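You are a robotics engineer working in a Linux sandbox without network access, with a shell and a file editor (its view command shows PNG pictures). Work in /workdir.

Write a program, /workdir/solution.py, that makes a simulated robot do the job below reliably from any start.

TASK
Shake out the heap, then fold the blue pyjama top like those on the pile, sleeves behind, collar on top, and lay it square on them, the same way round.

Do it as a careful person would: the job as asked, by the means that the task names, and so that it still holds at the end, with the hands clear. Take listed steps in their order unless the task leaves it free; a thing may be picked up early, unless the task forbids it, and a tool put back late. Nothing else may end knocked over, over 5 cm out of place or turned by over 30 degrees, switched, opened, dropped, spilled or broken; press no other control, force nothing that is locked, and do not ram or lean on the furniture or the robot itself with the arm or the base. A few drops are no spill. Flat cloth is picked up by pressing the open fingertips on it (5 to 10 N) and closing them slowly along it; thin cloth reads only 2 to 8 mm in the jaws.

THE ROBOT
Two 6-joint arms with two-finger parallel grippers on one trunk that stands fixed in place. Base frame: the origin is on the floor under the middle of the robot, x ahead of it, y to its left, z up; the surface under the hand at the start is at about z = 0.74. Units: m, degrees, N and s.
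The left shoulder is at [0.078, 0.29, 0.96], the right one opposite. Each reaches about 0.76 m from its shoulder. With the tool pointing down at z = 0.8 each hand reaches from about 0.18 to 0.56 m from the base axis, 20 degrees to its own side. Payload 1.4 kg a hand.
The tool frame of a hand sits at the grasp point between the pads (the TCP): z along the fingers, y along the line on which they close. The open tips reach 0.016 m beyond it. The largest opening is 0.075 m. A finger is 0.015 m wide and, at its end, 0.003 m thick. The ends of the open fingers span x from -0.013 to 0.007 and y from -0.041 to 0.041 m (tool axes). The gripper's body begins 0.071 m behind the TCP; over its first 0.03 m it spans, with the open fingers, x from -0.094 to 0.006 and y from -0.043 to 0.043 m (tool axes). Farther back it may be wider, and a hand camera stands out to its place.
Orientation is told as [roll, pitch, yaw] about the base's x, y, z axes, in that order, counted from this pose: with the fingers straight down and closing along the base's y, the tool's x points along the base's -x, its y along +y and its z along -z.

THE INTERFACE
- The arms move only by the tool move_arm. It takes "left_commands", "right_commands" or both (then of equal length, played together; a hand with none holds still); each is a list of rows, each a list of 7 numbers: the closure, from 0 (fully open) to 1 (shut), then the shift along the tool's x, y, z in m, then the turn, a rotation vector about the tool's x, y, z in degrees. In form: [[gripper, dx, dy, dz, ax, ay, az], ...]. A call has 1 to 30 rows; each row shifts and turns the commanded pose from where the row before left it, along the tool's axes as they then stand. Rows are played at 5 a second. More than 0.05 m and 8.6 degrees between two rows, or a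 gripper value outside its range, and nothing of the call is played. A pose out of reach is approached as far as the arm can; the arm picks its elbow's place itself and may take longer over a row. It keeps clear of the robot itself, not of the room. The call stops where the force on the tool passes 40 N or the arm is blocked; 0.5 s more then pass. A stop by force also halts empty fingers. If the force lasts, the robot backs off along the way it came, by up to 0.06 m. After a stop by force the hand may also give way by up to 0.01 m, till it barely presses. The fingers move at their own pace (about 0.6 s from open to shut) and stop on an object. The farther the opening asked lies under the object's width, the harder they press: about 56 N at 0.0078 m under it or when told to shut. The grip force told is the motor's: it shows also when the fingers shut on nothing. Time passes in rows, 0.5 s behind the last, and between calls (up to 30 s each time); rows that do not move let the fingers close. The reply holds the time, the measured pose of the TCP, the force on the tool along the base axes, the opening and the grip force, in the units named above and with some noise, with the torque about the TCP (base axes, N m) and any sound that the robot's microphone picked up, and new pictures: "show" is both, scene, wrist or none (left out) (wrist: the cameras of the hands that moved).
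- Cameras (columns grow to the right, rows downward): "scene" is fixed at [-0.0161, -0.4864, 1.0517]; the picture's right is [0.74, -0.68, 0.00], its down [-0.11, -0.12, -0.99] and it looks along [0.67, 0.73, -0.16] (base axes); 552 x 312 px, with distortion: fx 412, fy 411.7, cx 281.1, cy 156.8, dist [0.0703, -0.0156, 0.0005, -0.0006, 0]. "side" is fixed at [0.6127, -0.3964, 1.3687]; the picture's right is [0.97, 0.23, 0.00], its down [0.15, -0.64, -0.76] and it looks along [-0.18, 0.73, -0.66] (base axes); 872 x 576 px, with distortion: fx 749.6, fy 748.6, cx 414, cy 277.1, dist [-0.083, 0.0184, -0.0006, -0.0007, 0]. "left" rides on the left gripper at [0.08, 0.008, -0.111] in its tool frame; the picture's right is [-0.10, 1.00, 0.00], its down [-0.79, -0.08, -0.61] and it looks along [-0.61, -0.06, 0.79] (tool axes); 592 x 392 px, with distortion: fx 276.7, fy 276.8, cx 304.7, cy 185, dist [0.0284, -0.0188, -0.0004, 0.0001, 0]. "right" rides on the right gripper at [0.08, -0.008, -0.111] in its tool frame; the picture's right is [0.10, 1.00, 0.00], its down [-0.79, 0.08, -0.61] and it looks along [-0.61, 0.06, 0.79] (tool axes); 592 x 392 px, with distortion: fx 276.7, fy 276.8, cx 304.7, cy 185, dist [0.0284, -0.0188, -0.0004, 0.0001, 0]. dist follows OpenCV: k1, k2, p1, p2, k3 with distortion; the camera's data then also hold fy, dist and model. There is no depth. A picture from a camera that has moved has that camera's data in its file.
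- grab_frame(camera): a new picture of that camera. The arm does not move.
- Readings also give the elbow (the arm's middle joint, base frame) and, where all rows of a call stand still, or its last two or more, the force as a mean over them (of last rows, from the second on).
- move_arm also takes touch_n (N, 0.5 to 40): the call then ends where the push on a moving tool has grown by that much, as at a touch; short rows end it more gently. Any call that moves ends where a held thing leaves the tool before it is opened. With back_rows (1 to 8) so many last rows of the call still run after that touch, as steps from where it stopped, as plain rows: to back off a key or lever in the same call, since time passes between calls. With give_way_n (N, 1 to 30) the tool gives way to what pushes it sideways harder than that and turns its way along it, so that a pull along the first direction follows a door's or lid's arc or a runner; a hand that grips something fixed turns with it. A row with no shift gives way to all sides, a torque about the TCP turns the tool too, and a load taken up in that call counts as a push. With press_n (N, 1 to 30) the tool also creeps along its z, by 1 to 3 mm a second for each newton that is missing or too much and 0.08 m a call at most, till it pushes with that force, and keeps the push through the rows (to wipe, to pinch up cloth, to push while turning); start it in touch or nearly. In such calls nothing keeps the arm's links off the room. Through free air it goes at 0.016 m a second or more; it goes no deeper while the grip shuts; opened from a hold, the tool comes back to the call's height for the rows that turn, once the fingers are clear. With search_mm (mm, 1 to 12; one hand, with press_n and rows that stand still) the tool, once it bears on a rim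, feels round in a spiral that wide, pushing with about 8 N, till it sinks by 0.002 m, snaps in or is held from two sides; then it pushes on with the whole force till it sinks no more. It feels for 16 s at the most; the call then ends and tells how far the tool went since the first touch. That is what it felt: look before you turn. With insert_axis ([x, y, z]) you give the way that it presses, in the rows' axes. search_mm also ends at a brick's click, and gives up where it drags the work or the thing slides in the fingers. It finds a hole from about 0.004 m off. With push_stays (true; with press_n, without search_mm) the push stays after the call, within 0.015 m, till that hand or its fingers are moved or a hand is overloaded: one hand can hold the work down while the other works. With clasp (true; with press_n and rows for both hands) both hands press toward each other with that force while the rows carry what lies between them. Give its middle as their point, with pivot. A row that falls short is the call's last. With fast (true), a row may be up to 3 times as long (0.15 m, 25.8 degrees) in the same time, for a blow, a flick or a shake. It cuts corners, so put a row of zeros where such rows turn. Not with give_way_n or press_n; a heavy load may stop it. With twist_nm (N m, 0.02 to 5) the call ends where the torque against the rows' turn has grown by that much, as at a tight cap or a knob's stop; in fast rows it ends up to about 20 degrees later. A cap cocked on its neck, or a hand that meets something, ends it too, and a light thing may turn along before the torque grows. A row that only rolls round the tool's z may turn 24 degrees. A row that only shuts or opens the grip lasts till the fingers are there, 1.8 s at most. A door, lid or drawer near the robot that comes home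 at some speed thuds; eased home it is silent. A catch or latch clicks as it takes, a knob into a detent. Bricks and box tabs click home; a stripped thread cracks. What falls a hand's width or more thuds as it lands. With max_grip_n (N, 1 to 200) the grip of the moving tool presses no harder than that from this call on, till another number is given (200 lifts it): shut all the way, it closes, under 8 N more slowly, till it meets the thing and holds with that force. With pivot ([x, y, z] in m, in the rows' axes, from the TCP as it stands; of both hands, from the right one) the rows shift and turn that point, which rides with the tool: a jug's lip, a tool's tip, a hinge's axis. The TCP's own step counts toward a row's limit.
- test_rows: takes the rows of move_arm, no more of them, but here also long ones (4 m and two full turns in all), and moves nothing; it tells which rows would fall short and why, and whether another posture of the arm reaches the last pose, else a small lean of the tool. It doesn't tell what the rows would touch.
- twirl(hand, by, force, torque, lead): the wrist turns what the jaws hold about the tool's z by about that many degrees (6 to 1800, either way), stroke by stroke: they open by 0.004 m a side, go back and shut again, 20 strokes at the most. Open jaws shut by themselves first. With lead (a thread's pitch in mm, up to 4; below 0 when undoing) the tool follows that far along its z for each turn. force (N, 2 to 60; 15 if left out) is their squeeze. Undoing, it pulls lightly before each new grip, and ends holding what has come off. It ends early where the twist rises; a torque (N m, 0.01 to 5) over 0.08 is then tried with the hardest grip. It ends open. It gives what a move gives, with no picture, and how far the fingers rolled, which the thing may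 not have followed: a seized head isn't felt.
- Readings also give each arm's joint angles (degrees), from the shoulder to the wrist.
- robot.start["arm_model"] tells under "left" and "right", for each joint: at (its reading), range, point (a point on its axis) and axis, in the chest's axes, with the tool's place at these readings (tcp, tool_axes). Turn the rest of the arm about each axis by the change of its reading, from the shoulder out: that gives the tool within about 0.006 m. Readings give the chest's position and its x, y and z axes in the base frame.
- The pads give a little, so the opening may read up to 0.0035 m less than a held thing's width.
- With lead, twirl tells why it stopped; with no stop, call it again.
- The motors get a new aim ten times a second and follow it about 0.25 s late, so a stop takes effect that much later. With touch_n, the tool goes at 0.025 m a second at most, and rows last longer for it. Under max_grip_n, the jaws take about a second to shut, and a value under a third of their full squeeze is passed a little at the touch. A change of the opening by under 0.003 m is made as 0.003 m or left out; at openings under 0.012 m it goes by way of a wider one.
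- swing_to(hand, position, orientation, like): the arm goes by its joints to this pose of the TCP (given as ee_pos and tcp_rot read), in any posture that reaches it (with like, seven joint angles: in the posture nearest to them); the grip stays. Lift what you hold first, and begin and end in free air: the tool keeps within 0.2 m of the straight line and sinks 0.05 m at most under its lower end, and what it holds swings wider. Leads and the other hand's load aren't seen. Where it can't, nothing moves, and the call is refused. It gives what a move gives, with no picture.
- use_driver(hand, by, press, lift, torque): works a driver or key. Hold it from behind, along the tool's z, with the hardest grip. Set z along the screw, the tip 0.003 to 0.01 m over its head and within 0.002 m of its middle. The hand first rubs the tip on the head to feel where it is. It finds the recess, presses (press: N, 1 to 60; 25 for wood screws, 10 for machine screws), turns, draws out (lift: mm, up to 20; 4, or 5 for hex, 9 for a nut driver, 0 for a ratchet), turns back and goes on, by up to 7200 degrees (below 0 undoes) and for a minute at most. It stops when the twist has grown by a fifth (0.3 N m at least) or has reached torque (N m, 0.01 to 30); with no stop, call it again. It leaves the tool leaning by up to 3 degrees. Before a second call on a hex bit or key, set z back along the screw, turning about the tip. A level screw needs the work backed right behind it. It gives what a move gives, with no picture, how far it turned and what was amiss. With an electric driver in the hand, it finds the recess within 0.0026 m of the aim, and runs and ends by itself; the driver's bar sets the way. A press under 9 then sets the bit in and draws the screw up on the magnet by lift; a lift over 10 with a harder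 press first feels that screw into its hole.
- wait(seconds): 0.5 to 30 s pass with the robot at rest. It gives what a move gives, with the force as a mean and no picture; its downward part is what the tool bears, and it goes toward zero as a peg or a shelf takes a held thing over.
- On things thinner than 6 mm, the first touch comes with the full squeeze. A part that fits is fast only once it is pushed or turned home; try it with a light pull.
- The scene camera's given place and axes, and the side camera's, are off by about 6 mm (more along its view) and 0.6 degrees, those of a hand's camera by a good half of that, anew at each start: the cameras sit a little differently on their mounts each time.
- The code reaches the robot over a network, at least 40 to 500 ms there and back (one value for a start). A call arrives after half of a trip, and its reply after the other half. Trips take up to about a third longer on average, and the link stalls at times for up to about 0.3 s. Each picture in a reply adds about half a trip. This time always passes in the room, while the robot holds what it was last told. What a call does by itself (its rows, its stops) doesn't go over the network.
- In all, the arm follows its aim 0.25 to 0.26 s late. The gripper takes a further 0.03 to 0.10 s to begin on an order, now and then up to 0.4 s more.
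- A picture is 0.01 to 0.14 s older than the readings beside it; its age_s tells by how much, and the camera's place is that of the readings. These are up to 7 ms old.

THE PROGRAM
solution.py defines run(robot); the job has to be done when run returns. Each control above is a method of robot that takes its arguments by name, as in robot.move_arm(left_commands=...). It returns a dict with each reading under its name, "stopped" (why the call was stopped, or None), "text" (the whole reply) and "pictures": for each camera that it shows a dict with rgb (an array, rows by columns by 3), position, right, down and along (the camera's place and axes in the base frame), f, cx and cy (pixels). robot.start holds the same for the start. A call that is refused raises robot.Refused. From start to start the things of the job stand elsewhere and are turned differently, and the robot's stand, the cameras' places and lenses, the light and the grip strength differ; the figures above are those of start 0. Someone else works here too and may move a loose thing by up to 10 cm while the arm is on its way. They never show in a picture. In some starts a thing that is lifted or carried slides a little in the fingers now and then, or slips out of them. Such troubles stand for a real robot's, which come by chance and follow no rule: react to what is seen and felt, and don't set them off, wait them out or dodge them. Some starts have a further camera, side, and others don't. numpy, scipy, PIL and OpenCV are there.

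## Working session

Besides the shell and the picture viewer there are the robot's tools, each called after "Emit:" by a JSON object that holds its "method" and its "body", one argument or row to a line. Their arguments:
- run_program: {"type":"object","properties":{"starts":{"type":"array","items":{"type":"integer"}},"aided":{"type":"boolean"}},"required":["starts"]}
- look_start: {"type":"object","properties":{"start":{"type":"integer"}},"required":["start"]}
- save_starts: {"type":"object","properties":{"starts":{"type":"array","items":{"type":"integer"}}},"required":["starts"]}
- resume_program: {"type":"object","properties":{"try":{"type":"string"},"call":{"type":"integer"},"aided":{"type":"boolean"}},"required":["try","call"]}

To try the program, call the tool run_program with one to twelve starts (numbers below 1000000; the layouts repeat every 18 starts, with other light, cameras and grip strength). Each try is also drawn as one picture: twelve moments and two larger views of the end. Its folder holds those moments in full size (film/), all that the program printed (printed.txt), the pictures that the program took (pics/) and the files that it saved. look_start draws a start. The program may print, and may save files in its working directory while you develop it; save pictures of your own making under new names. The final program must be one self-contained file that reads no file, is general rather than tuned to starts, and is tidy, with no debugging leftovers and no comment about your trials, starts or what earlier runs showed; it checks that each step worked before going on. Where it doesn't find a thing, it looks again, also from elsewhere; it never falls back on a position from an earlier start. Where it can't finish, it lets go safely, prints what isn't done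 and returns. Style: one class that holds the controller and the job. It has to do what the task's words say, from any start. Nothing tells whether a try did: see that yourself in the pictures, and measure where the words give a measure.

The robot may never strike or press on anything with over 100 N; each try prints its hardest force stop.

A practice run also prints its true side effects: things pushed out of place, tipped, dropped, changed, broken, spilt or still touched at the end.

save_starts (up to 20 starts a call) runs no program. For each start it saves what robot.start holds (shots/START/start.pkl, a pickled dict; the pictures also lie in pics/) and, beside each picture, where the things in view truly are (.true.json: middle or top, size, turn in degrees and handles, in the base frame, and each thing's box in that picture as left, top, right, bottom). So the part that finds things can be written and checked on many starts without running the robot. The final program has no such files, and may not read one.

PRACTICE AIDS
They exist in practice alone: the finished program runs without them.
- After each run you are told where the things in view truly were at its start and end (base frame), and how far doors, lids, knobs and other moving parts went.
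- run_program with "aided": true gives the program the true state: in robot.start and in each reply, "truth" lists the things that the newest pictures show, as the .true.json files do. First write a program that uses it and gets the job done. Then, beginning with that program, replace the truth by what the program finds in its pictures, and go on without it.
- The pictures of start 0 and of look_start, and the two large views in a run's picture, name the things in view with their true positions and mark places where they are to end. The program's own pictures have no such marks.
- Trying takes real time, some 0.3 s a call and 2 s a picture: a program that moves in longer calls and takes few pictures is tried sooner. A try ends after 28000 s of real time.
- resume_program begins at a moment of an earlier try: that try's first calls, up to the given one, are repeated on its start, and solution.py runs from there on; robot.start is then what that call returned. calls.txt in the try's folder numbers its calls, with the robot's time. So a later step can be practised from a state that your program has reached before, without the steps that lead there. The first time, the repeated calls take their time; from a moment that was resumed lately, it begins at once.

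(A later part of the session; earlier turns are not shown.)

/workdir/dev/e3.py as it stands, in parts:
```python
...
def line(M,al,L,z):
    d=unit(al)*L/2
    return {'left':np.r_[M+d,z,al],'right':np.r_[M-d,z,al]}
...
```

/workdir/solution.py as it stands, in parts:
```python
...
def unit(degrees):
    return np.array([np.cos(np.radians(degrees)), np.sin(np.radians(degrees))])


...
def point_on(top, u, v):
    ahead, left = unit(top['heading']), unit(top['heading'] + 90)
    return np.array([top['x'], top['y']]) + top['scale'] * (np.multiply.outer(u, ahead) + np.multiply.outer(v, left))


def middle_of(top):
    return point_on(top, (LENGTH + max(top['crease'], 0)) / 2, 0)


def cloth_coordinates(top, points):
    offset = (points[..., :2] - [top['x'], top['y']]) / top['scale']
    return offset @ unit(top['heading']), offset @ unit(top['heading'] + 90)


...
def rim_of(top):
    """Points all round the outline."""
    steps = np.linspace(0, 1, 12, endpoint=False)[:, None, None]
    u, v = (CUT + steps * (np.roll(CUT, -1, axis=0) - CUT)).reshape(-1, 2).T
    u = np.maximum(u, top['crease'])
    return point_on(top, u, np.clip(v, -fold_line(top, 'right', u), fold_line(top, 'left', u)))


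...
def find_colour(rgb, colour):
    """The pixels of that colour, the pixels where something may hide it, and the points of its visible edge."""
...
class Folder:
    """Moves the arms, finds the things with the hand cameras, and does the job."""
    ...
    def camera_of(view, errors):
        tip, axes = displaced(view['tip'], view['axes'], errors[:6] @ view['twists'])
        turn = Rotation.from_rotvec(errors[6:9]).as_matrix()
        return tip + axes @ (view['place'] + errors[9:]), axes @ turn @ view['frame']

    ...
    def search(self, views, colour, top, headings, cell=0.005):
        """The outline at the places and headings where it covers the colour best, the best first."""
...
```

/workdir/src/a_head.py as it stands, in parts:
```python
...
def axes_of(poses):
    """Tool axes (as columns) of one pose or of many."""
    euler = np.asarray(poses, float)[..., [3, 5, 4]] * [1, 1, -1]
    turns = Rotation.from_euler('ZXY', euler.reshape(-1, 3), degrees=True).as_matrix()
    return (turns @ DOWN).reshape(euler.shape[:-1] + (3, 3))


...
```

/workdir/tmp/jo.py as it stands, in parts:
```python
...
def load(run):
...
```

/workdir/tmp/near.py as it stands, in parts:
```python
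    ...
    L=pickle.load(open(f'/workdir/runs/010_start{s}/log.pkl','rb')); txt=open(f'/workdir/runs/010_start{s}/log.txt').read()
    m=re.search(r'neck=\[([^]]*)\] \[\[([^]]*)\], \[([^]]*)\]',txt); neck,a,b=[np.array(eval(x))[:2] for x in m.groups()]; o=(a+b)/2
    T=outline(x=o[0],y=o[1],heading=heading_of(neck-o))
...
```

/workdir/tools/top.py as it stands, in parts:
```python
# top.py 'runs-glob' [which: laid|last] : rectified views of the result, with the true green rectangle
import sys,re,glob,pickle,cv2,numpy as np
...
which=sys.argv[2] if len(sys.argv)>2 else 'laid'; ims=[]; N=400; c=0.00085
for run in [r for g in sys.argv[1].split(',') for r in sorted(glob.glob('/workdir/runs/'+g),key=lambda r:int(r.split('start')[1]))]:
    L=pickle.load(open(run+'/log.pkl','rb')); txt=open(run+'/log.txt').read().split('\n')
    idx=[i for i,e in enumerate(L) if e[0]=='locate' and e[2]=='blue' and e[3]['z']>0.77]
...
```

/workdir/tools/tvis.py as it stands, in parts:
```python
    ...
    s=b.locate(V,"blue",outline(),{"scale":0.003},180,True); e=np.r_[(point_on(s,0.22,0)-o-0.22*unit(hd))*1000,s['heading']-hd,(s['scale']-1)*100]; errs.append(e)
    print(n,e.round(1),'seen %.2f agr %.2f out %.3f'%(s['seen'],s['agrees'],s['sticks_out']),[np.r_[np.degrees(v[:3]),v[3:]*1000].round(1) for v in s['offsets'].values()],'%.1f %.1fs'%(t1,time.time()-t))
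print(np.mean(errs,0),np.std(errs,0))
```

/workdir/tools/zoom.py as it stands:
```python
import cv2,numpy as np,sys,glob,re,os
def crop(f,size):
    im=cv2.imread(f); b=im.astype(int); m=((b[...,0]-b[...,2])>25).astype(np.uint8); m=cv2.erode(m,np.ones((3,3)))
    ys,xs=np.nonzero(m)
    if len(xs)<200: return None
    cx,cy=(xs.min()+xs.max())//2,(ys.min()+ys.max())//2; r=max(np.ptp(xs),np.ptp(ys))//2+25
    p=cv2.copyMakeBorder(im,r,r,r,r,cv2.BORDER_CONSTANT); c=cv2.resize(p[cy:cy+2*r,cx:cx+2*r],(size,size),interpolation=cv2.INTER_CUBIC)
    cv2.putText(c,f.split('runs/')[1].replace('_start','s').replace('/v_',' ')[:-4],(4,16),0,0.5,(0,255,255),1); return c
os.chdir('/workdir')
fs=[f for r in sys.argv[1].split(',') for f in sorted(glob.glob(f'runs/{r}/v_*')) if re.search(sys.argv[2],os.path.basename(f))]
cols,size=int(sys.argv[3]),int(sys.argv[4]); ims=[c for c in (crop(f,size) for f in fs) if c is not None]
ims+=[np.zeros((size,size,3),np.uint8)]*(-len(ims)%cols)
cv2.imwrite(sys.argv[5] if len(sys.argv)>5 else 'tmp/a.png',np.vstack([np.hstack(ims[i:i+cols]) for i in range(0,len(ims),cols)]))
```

View /workdir/tmp/a.png

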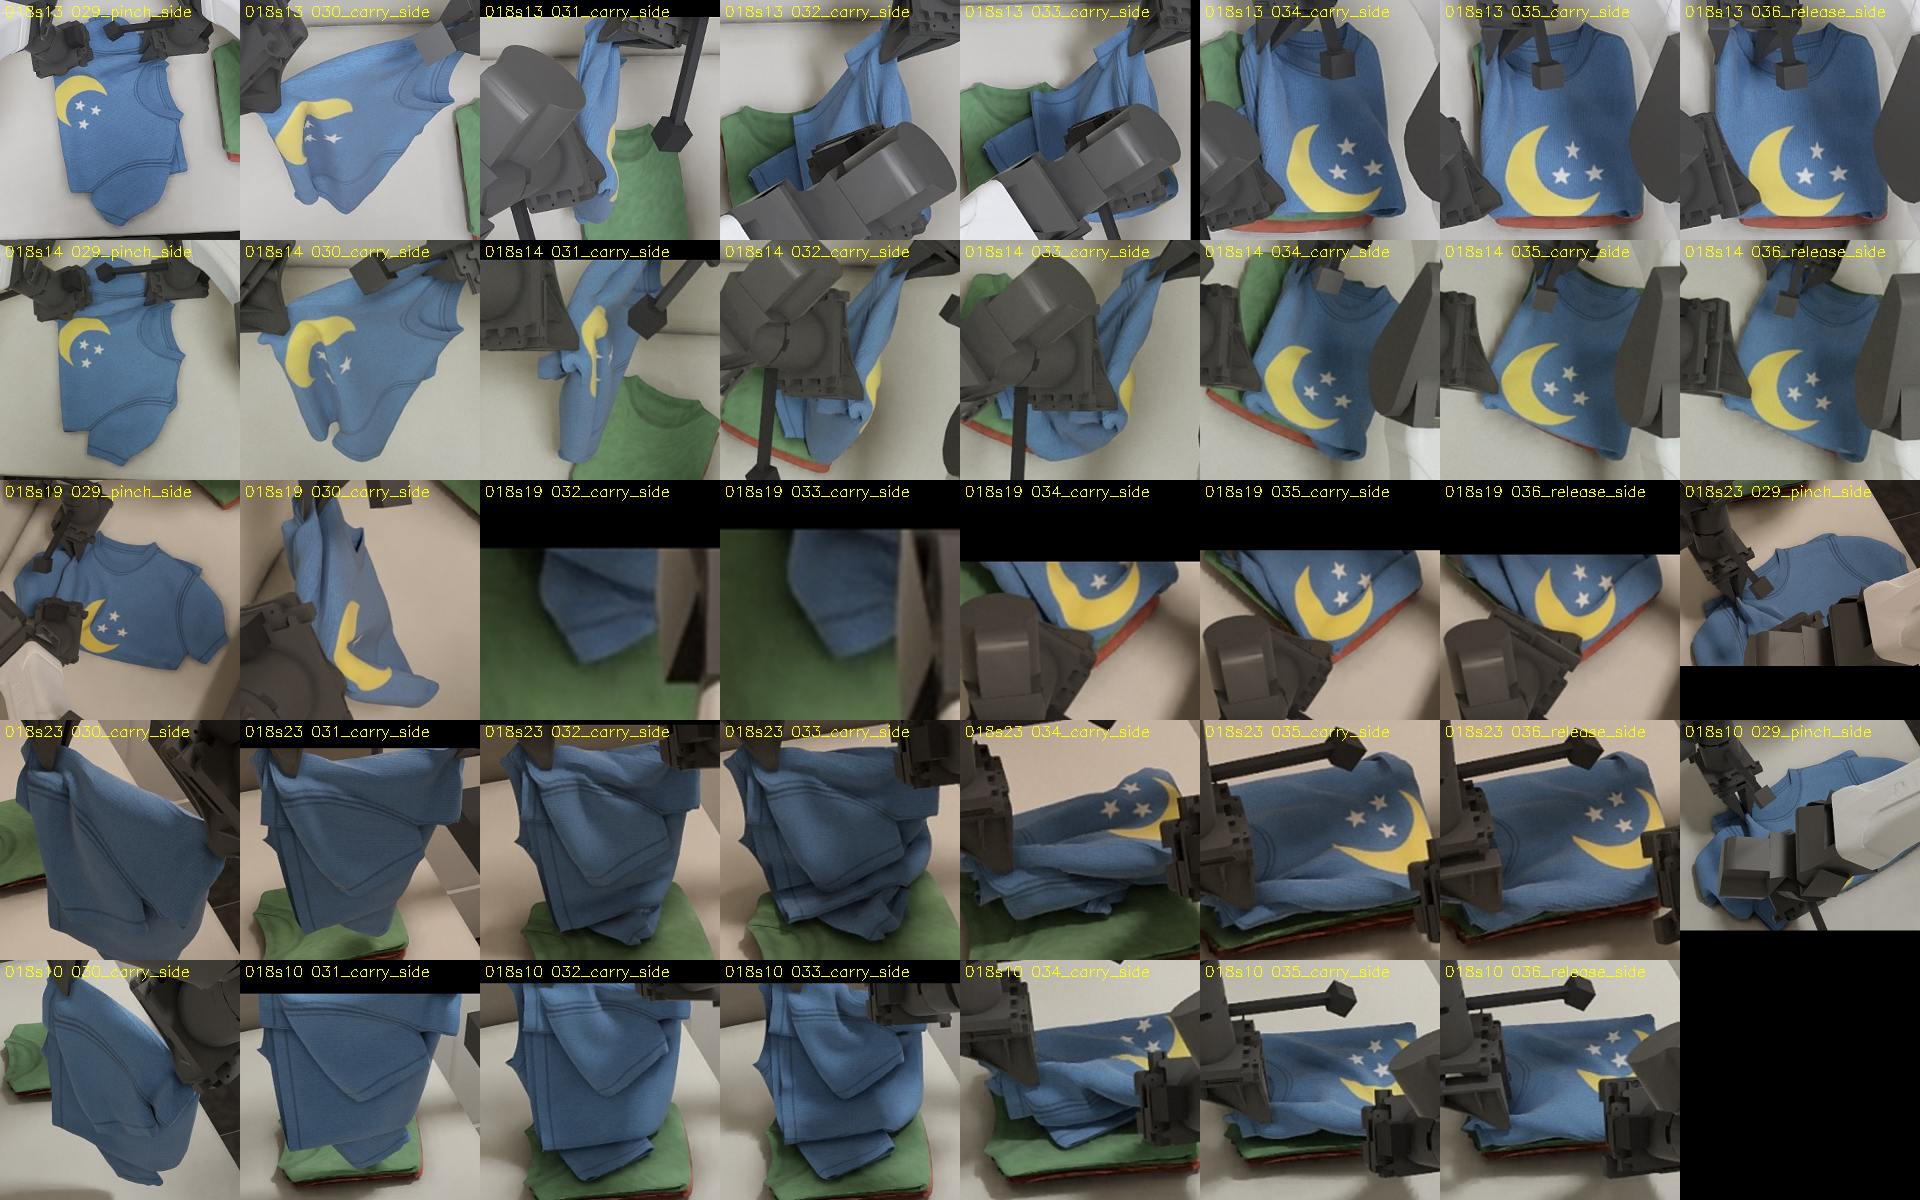

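View /workdir/tmp/b.png

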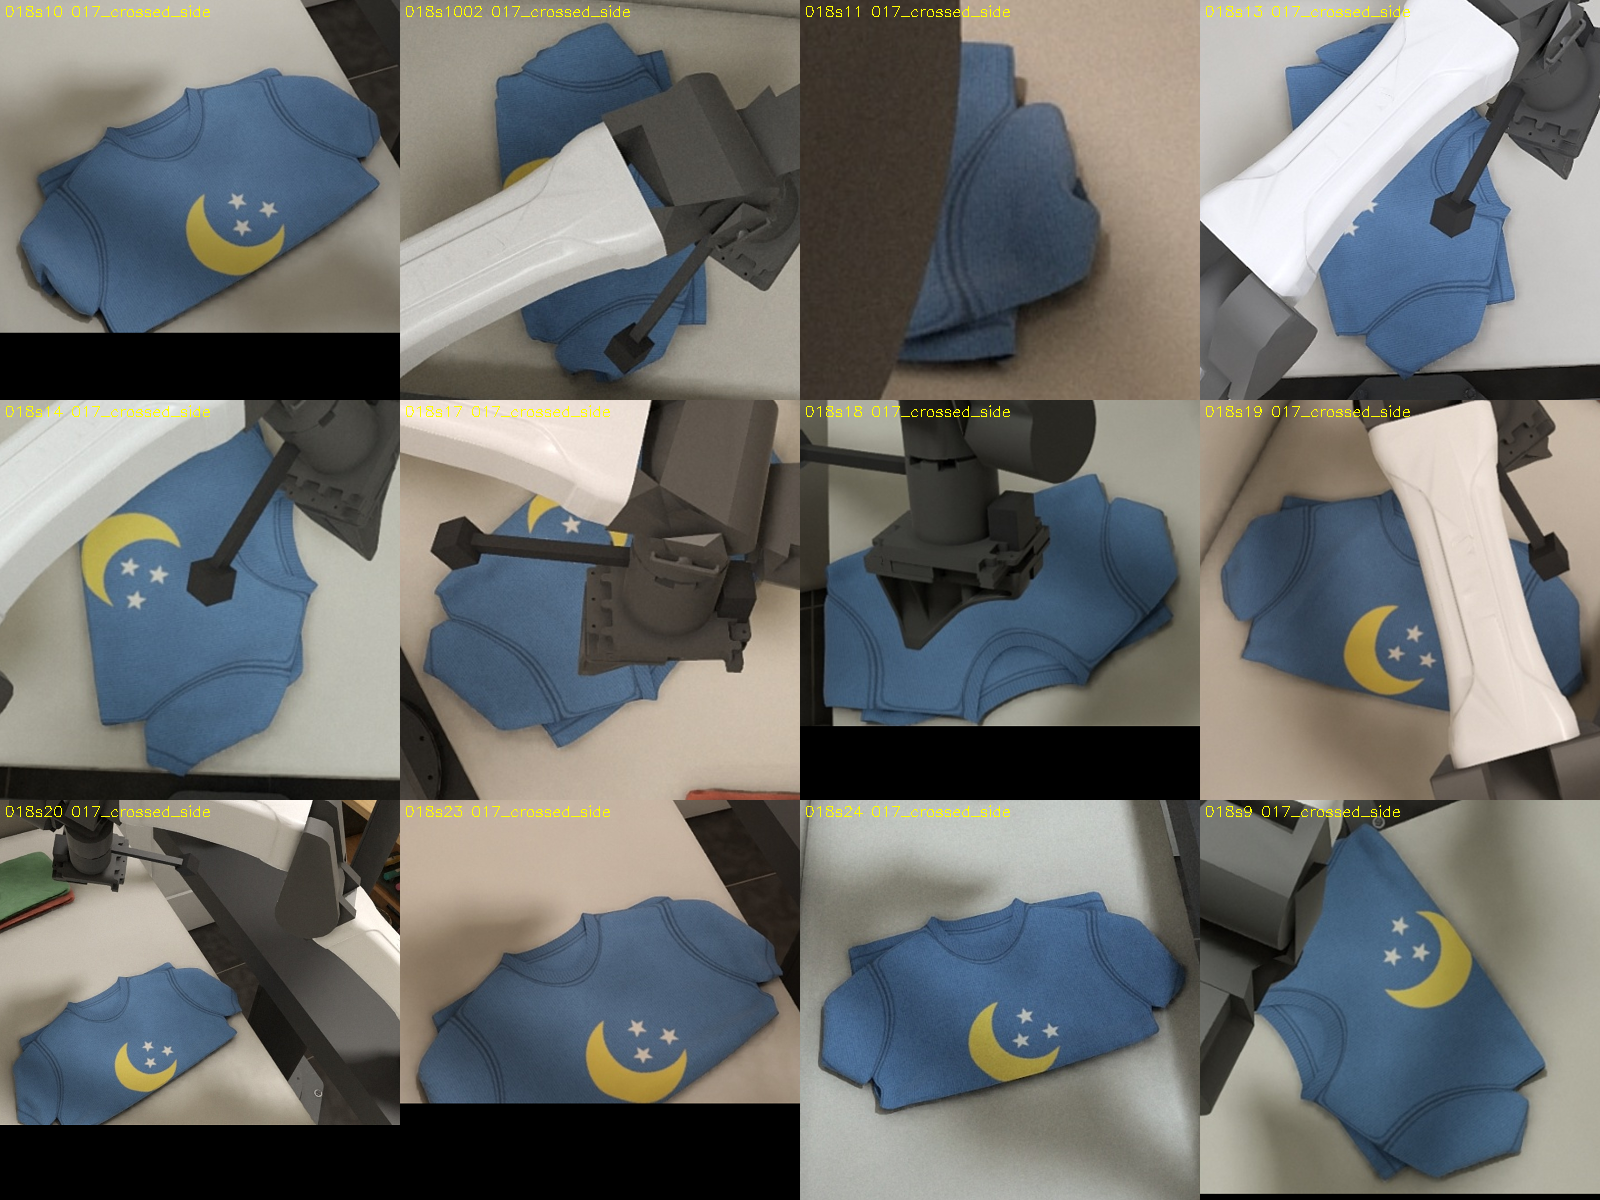

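```bash
cd /workdir; cat > tools/cross.py <<'P'
# cross.py 'runs-glob' : rectified views of the cross-folded top with fit and second pinch
import sys,re,glob,pickle,cv2,numpy as np
sys.path.insert(0,'/workdir'); import solution as S
from solution import *
ims=[]; W,H=600,340; c=0.001
for run in [r for g in sys.argv[1].split(',') for r in sorted(glob.glob('/workdir/runs/'+g),key=lambda r:int(r.split('start')[1]))]:
    L=pickle.load(open(run+'/log.pkl','rb')); txt=open(run+'/log.txt').read().split('\n')
    idx=[i for i,e in enumerate(L) if e[0]=='locate' and e[2]=='blue' and 0.744<e[3]['z']<0.77]
    if not idx: continue
    i=idx[-1]; e=[x for x in L[:i] if x[0]=='views'][-1]; P=L[i][3]; m,h=middle_of(P),P['heading']
    a,l=np.meshgrid((H/2-np.arange(H))*c,(W/2-np.arange(W))*c,indexing='ij'); g=m+a[...,None]*unit(h)+l[...,None]*unit(h+90)
    acc=np.zeros((H,W,3)); wt=np.zeros((H,W))
    for v in e[2]:
        pl,fr=Folder.camera_of(v,e[3][v['hand']]); loc=(np.dstack([g,np.full((H,W),0.746)])-pl)@fr
        px=cv2.projectPoints(loc.reshape(-1,3),np.zeros(3),np.zeros(3),*v['lens'])[0].reshape(H,W,2).astype(np.float32)
        im=cv2.remap(v['rgb'][:,:,::-1].copy(),px,None,cv2.INTER_CUBIC); w=cv2.remap((~find_colour(v['rgb'],'blue')[1]|find_colour(v['rgb'],'blue')[0]).astype(np.float32)+0.01,px,None,cv2.INTER_LINEAR)/np.linalg.norm(loc,axis=2)**8
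        acc+=im*w[...,None]; wt+=w
    im=(acc/(wt[...,None]+1e-9)).astype(np.uint8); pix=lambda p:(int(W/2-(p-m)@unit(h+90)/c),int(H/2-(p-m)@unit(h)/c))
    for p in rim_of(P): cv2.circle(im,pix(p),1,(0,0,255),-1)
    for vv in (0.089,-0.089): cv2.line(im,pix(point_on(P,0.2,vv)),pix(point_on(P,0.46,vv)),(0,255,0),1)
    pin=[l for l in txt if re.search(r' pinch n.* w[0-9]\.[0-9] T',l)][-1]; out=''
    for hh in 'lr':
        p=np.array(re.search(r'\|'+hh+r' \[([^]]*)\]',pin).group(1).split(),float); cv2.circle(im,pix(p[:2]),4,(0,255,255),-1); out+=' %s u%.3f v%.3f'%(hh,*cloth_coordinates(P,p))
    print(run.split('/')[-1],out,'crease %.3f hem %.3f'%(P['crease'],P['hem']),'seen %.2f agr %.2f'%(P['seen'],P['agrees']),[l.strip() for l in txt if 'near' in l][-2:],re.findall(r'w([0-9.]+)',pin))
    cv2.putText(im,run.split('/')[-1],(4,16),0,0.5,(0,255,255),1); ims.append(im)
ims+=[0*ims[0]]*(-len(ims)%3); cv2.imwrite('/workdir/tmp/a.png',np.vstack([np.hstack(ims[i:i+3]) for i in range(0,len(ims),3)]))
P
python3 tools/cross.py '018_*'; grep -h -B0 -A0 STOP runs/018_start24/log.txt runs/018_start1002/log.txt | cut -c1-420; for r in runs/018_*; do echo $r $(grep -h near $r/log.txt | head -2); done
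```

```text
018_start9  l u0.241 v0.093 r u0.385 v0.091 crease 0.220 hem 0.433 seen 0.64 agr 0.82 ['near left d[-14.5   1.4] agrees 0.47', 'near right d[-5.6 -1.2] agrees 0.68'] ['6.8', '5.3']
018_start10  l u0.242 v0.094 r u0.386 v0.090 crease 0.215 hem 0.427 seen 0.73 agr 0.75 ['near left d[-14.9 -25.8] agrees 0.71', 'near right d[-2.   5.1] agrees 0.80'] ['6.2', '6.4']
018_start11  l u0.244 v0.074 r u0.384 v0.093 crease 0.222 hem 0.428 seen 0.70 agr 0.81 ['near left d[-23.8  -1.5] agrees 0.80', 'near right d[-36.9 -13.2] agrees 0.60'] ['6.3', '6.7']
018_start13  l u0.242 v0.093 r u0.386 v0.089 crease 0.221 hem 0.432 seen 0.70 agr 0.73 ['near left d[-15.4 -23.2] agrees 0.55', 'near right d[-44.   -8.7] agrees 0.66'] ['6.6', '7.0']
018_start14  l u0.244 v0.087 r u0.389 v0.092 crease 0.211 hem 0.422 seen 0.77 agr 0.64 ['near left d[-7.4 -5.6] agrees 0.95', 'near right d[-1.1 -1.4] agrees 0.72'] ['5.3', '5.7']
018_start17  l u0.238 v0.078 r u0.384 v0.100 crease 0.214 hem 0.427 seen 0.78 agr 0.75 ['near left d[-14.1   0.4] agrees 0.96', 'near right d[7.2 3.9] agrees 0.91'] ['6.3', '6.3']
018_start18  l u0.241 v0.092 r u0.385 v0.090 crease 0.219 hem 0.421 seen 0.69 agr 0.83 ['near left d[-15.2  -5.8] agrees 0.60', 'near right d[-9.2 -0.9] agrees 0.69'] ['6.4', '5.1']
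018_start19  l u0.244 v0.065 r u0.385 v0.093 crease 0.220 hem 0.424 seen 0.73 agr 0.79 ['near left d[-28.   -6.7] agrees 0.89', 'near right d[7.5 7.5] agrees 0.59'] ['6.4', '5.5']
018_start20  l u0.241 v0.092 r u0.386 v0.089 crease 0.215 hem 0.426 seen 0.74 agr 0.81 ['near left d[ -1.3 -16.4] agrees 0.59', 'near right d[-6.7  0.7] agrees 0.67'] ['6.8', '6.1']
018_start23  l u0.238 v0.075 r u0.388 v0.091 crease 0.216 hem 0.425 seen 0.73 agr 0.80 ['near left d[-13.4   3.1] agrees 0.82', 'near right d[ 0.2 -0.7] agrees 0.73'] ['4.7', '5.9']
018_start24  l u0.248 v0.095 r u0.373 v0.086 crease 0.220 hem 0.434 seen 0.68 agr 0.91 ['near left d[ -6.3 -11.5] agrees 0.58', 'near right d[-10.4   9.2] agrees 0.85'] ['4.9', '6.7']
018_start1002  l u0.247 v0.098 r u0.375 v0.090 crease 0.223 hem 0.429 seen 0.63 agr 0.82 ['near left d[-19.8 -18.4] agrees 0.30', 'near right d[-5.6  7.4] agrees 0.87'] ['5.5', '7.1']
#29 136s pinch n5 |l [0.492 0.13  0.748] [-79.  30.   1.] e[0. 0. 0.] F4 w11.0 T0.02 lean0.5 |r [ 0.51  -0.001  0.745] [-82.  -8.   0.] e[0. 0. 0.] F5 w10.4 T-0.05 lean0.5 STOP stopped in row 4 (left hand): the held thing left the tool; the commanded pose is now the measured one []
#30 138s pinch n3 |l [0.493 0.129 0.749] [-79.  30.   1.] e[0. 0. 0.] F2 w6.4 T0.00 lean0.7 |r [ 0.511 -0.001  0.746] [-83.  -8.   0.] e[0. 0. 0.] F1 w6.7 T-0.06 lean0.5 STOP stopped in row 1 (left hand): the held thing left the tool; the commanded pose is now the measured one []
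--
#36 163s carry n12 |l [ 0.272 -0.259  0.83 ] [ -2.  24. -49.] e[0. 0. 0.] F-2 w4.6 |r [ 0.409 -0.262  0.831] [-1.  1.  2.] e[0. 0. 0.] F0 w6.1 STOP None [('left hand out of reach, approached as far as the arm can', "row 12 (row 12: the arm would meet the robot's body; short by 0.009 m and 1.0 degrees)")]
--
#29 117s pinch n5 |l [0.49  0.129 0.748] [-78.  28.   1.] e[0. 0. 0.] F5 w10.3 T-0.03 lean1.4 |r [ 0.512 -0.006  0.754] [-82. -10.   0.] e[0. 0. 0.] F4 w9.9 T-0.06 lean0.4 STOP stopped in row 4 (right hand): the held thing left the tool; the commanded pose is now the measured one []
#30 118s pinch n3 |l [0.492 0.128 0.749] [-78.  28.   2.] e[0. 0. 0.] F3 w11.1 T-0.08 lean1.6 |r [ 0.513 -0.005  0.755] [-82. -10.   1.] e[0. 0. 0.] F3 w7.1 T0.00 lean0.6 STOP stopped in row 1 (left hand): the held thing left the tool; the commanded pose is now the measured one []
runs/018_start10 near left d[-1.7 -4.3] agrees 0.99 near right d[-3.8 2.2] agrees 0.93
runs/018_start1002 near left d[-0.8 -5.1] agrees 1.00 near right d[-3.3 5.7] agrees 0.83
runs/018_start11 near left d[-2. -6.] agrees 1.00 near right d[-0.3 3. ] agrees 0.79
runs/018_start13 near left d[-1.9 -2.1] agrees 1.00 near right d[-1.5 5. ] agrees 0.77
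runs/018_start14 near left d[-2. -3.2] agrees 1.00 near right d[-1.8 1.6] agrees 0.86
runs/018_start17 near left d[-0.3 -2.4] agrees 1.00 near right d[-2.8 2.6] agrees 0.96
runs/018_start18 near left d[ 0.5 -3. ] agrees 1.00 near right d[ 0.2 -0.4] agrees 0.95
runs/018_start19 near left d[-1. -2.8] agrees 1.00 near right d[-2.1 3.4] agrees 0.90
runs/018_start20 near left d[-2.5 -2.9] agrees 1.00 near right d[-1.2 3.6] agrees 0.96
runs/018_start23 near left d[-0.9 -2.5] agrees 1.00 near right d[-2.6 4.4] agrees 0.82
runs/018_start24 near left d[-1. -3.7] agrees 1.00 near right d[-1.5 3.3] agrees 0.97
runs/018_start9 near left d[-0.5 -2.8] agrees 0.89 near right d[-3.8 2.1] agrees 0.93
```

View /workdir/tmp/a.png

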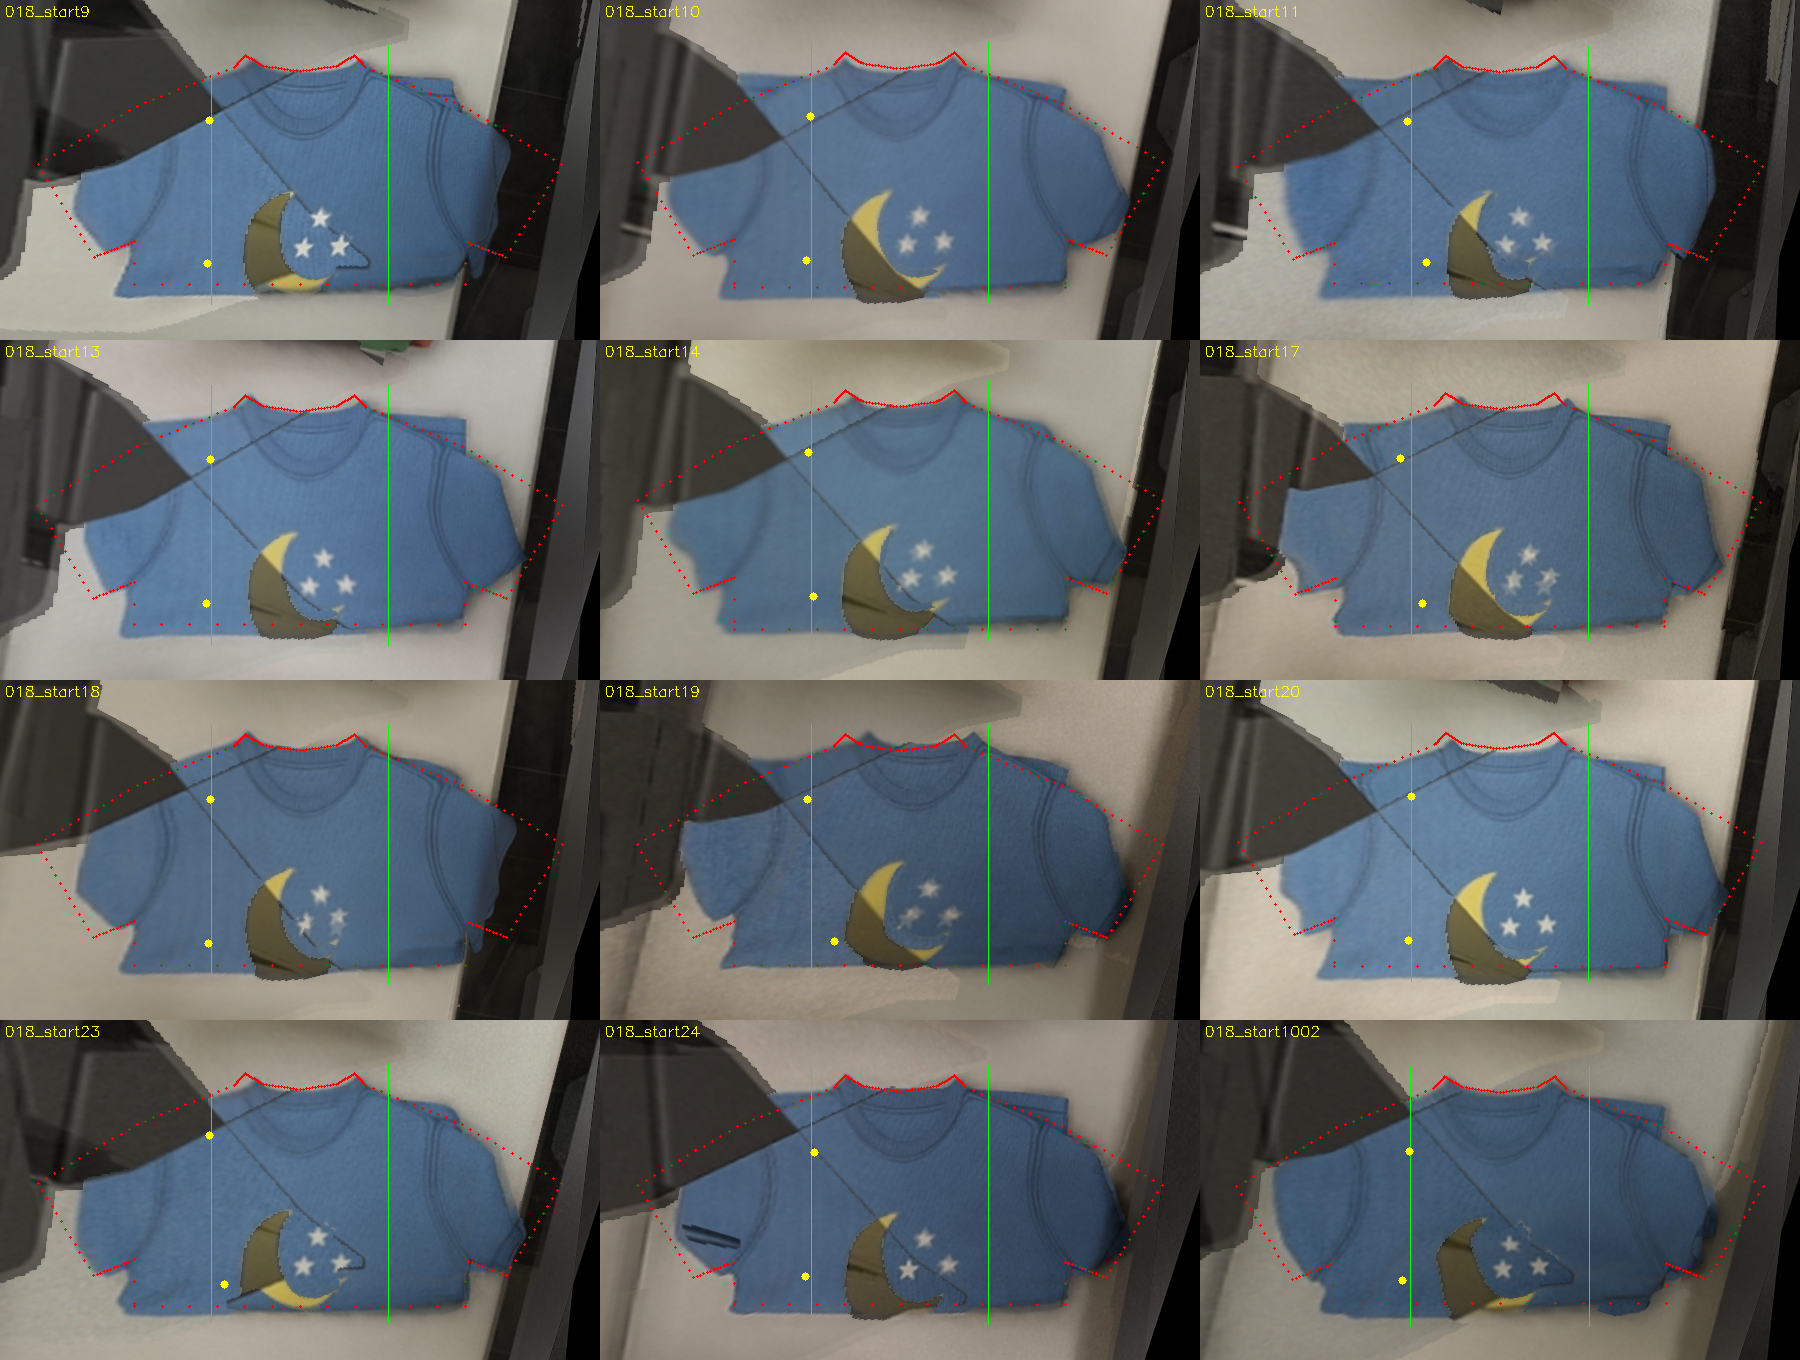

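```bash
cd /workdir; python3 tools/zoom.py '018_start13,018_start14,018_start1002,018_start9,018_start17,018_start18,018_start20,018_start11' 'v_03[01]_carry_scene' 4 450;  python3 tools/zoom.py '018_start13,018_start14,018_start1002,018_start9,018_start17,018_start18' 'v_0(24|25|30|31|32|33)_carry_side' 5 380 tmp/b.png
```

```text
(no output)
```

View /workdir/tmp/a.png

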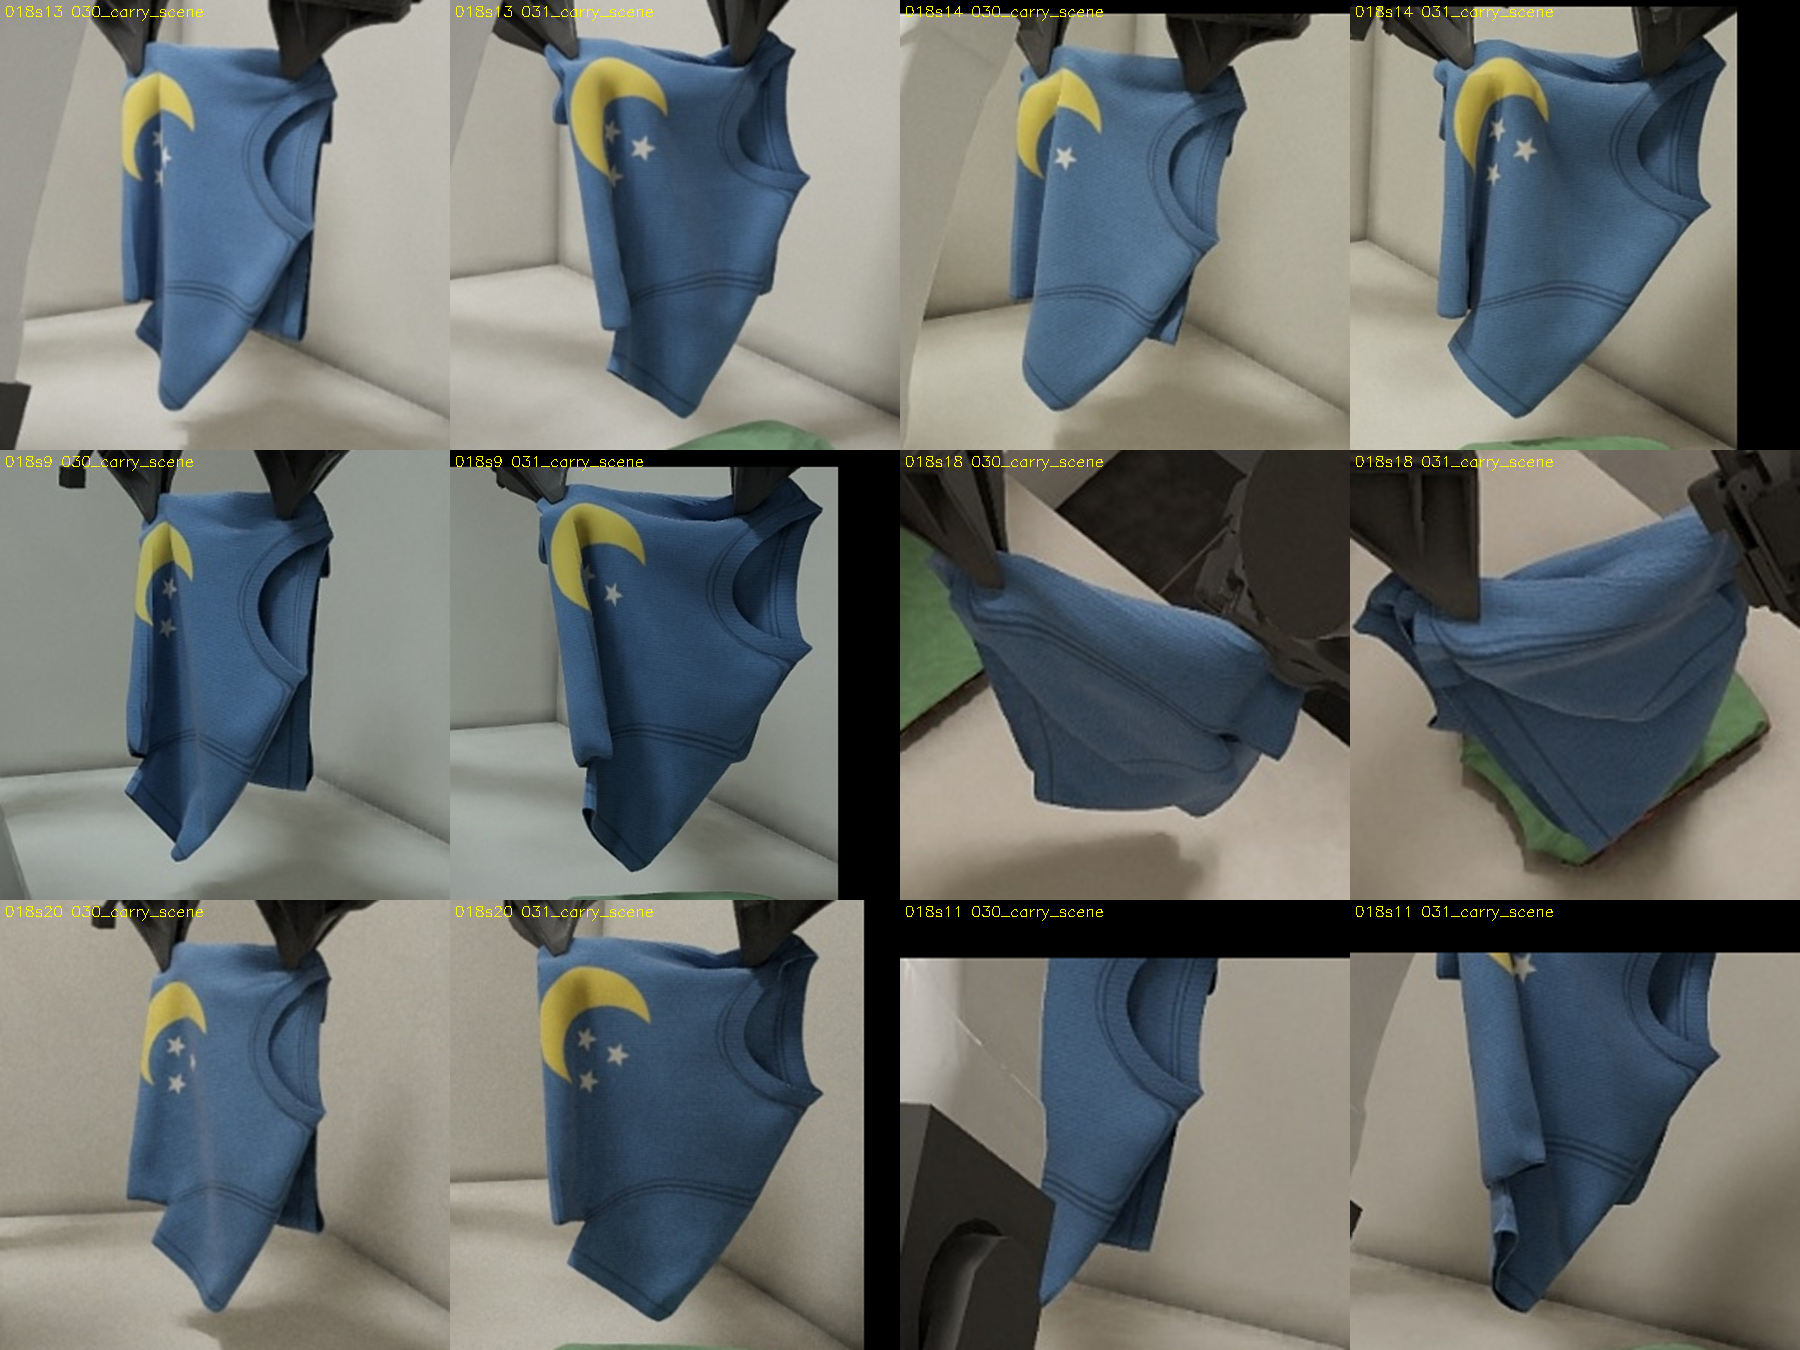

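```bash
cd /workdir; cat > tools/ang.py <<'P'
import sys,re,glob,numpy as np
sys.path.insert(0,'/workdir'); from solution import *
for run in [r for g in sys.argv[1].split(',') for r in sorted(glob.glob('/workdir/runs/'+g),key=lambda r:int(r.split('start')[1]))]:
    txt=[l for l in open(run+'/log.txt') if l.startswith('#') and '|l' in l and '|r' in l]
    k=max(i for i,l in enumerate(txt) if ' pinch n6' in l); out=''; ref=None
    for l in [txt[k-2]]+txt[k:]:
        if 'release' in l: break
        P=[np.array((m[0]+' '+m[1]).split(),float) for m in re.findall(r'\|[lr] \[([^]]*)\] \[([^]]*)\]',l)]
        d=P[1][:3]-P[0][:3]; e=d/np.linalg.norm(d); t=[np.degrees(np.arctan2(axes_of(p)[:,2]@e,-axes_of(p)[:,0]@e)) for p in P]; y=[np.degrees(np.arcsin(axes_of(p)[:,1]@e)) for p in P]
        out+=' | %3.0f %2.0f/%3.0f %3.0f/%3.0f'%(np.linalg.norm(d)*1000,t[0],y[0],t[1],y[1])
    print(run.split('start')[1].ljust(4),out)
P
python3 tools/ang.py '018_*'
```

```text
9     | 151 23/ -2  -8/ -2 | 153 22/  0 -11/ -1 | 143 23/ -0 -13/ -1 | 154 40/  0  -7/  2 | 152 39/  0  21/ -3 | 153 25/  1   8/  4 | 150 26/  1   2/  1 | 148 23/ -3  -6/  1 | 145 24/  1   0/  0
10    | 154 22/ -2  -9/ -2 | 154 26/ -1  -7/ -1 | 143 27/ -2  -8/ -2 | 162 38/  3  -5/  3 | 160 39/  0  19/ -3 | 147 22/  5  10/  5 | 143 21/  1  14/ -0 | 147 24/ -3  -3/ -0 | 149 26/  1  -1/  0
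11    | 156 21/  7 -10/  6 | 151 19/  7 -14/  8 | 142 20/  7 -16/  8 | 152 39/ -0  -6/ -0 | 149 42/  2  24/ -2 | 153 28/  1  16/  4 | 146 30/  3  12/  2 | 138 25/  1   6/  0 | 149 24/ -3   4/  0
13    | 152 23/ -3  -8/ -3 | 154 21/  0 -12/ -1 | 144 22/ -1 -14/ -1 | 158 41/  0 -11/  0 | 149 37/ -2  30/ -3 | 151 26/ -0  12/  1 | 154 22/  2  10/  2 | 151 20/  0  -4/  3 | 150 22/ -1  -4/  0
14    | 153 24/  5  -7/  5 | 153 26/  2  -7/  3 | 144 26/  1  -9/  2 | 150 38/  1  -3/  3 | 147 46/ -1  29/ -1 | 148 29/  2  10/  3 | 146 31/  1   5/  2 | 145 26/  1   1/  2 | 146 25/ -1   4/ -0
17    | 154 30/  6  -4/  6 | 155 31/ 10  -4/ 10 | 146 34/  8  -4/  8 | 160 38/  1  -1/ -0 | 162 41/  1  18/ -2 | 149 33/  2  11/  2 | 146 32/  4  17/  1 | 148 30/ -2   2/ -1 | 150 29/  2   2/  1
18    | 151 21/ -3 -12/ -0 | 153 22/  1 -13/  4 | 144 23/ -0 -15/  3 | 155 38/  2 -12/  1 | 153 35/ -1  28/ -2 | 153 25/  3  14/  3 | 146 26/  1   8/  2 | 143 20/ -2  -7/  2 | 147 21/ -0  -4/  1
19    | 158 19/ 10 -14/ 22 | 154 21/ 11 -14/ 23 | 144 22/ 11 -17/ 23 | 156 36/  1  -8/  0 | 152 36/  1  20/ -2 | 138 22/  3   5/  3 | 148 18/  1   6/  0 | 150 19/ -2  -9/  2 | 145 25/  0  -5/ -0
20    | 150 20/ -2 -11/ -2 | 152 20/ -1 -13/ -1 | 144 21/ -1 -15/ -1 | 155 36/  2 -11/  3 | 150 35/  0  23/ -2 | 153 24/  1  11/  3 | 147 22/ -0   7/  1 | 148 18/ -1  -1/  1 | 147 20/ -1   3/ -0
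23    | 162 27/  4  -6/  5 | 159 26/  6  -9/  5 | 150 28/  7 -10/  6 | 163 42/ -2  -2/ -3 | 158 41/ -0  21/ -2 | 149 24/  4  15/  4 | 158 22/  1  12/  2 | 158 25/ -1  -0/  2 | 154 29/ -2  -1/ -1
24    | 145 29/ -4  -4/ -0 | 143 30/ -2  -4/  2 | 132 31/ -3  -7/ -0 | 131 31/ -3  -7/  1 | 125 31/ -4  -8/  0 | 126 45/  1  -6/ -0 | 134 37/  0  20/  3 | 119 20/  6  14/  3 | 132 14/ -1  13/ -1 | 137 23/  0   1/ -0 | 132 25/ -0   1/ -0 | 120 18/  3   3/ -1
1002  | 158 22/  1 -11/  6 | 147 24/ -1 -10/  3 | 137 25/ -3 -13/  1 | 135 25/ -3 -13/  1 | 129 26/ -3 -13/  1 | 129 40/  1  -5/  2 | 138 37/  2  23/  1 | 125 20/  3   9/  2 | 134 13/ -0  10/  1 | 137 22/ -2  -4/  1 | 130 17/  2  -1/  0
```

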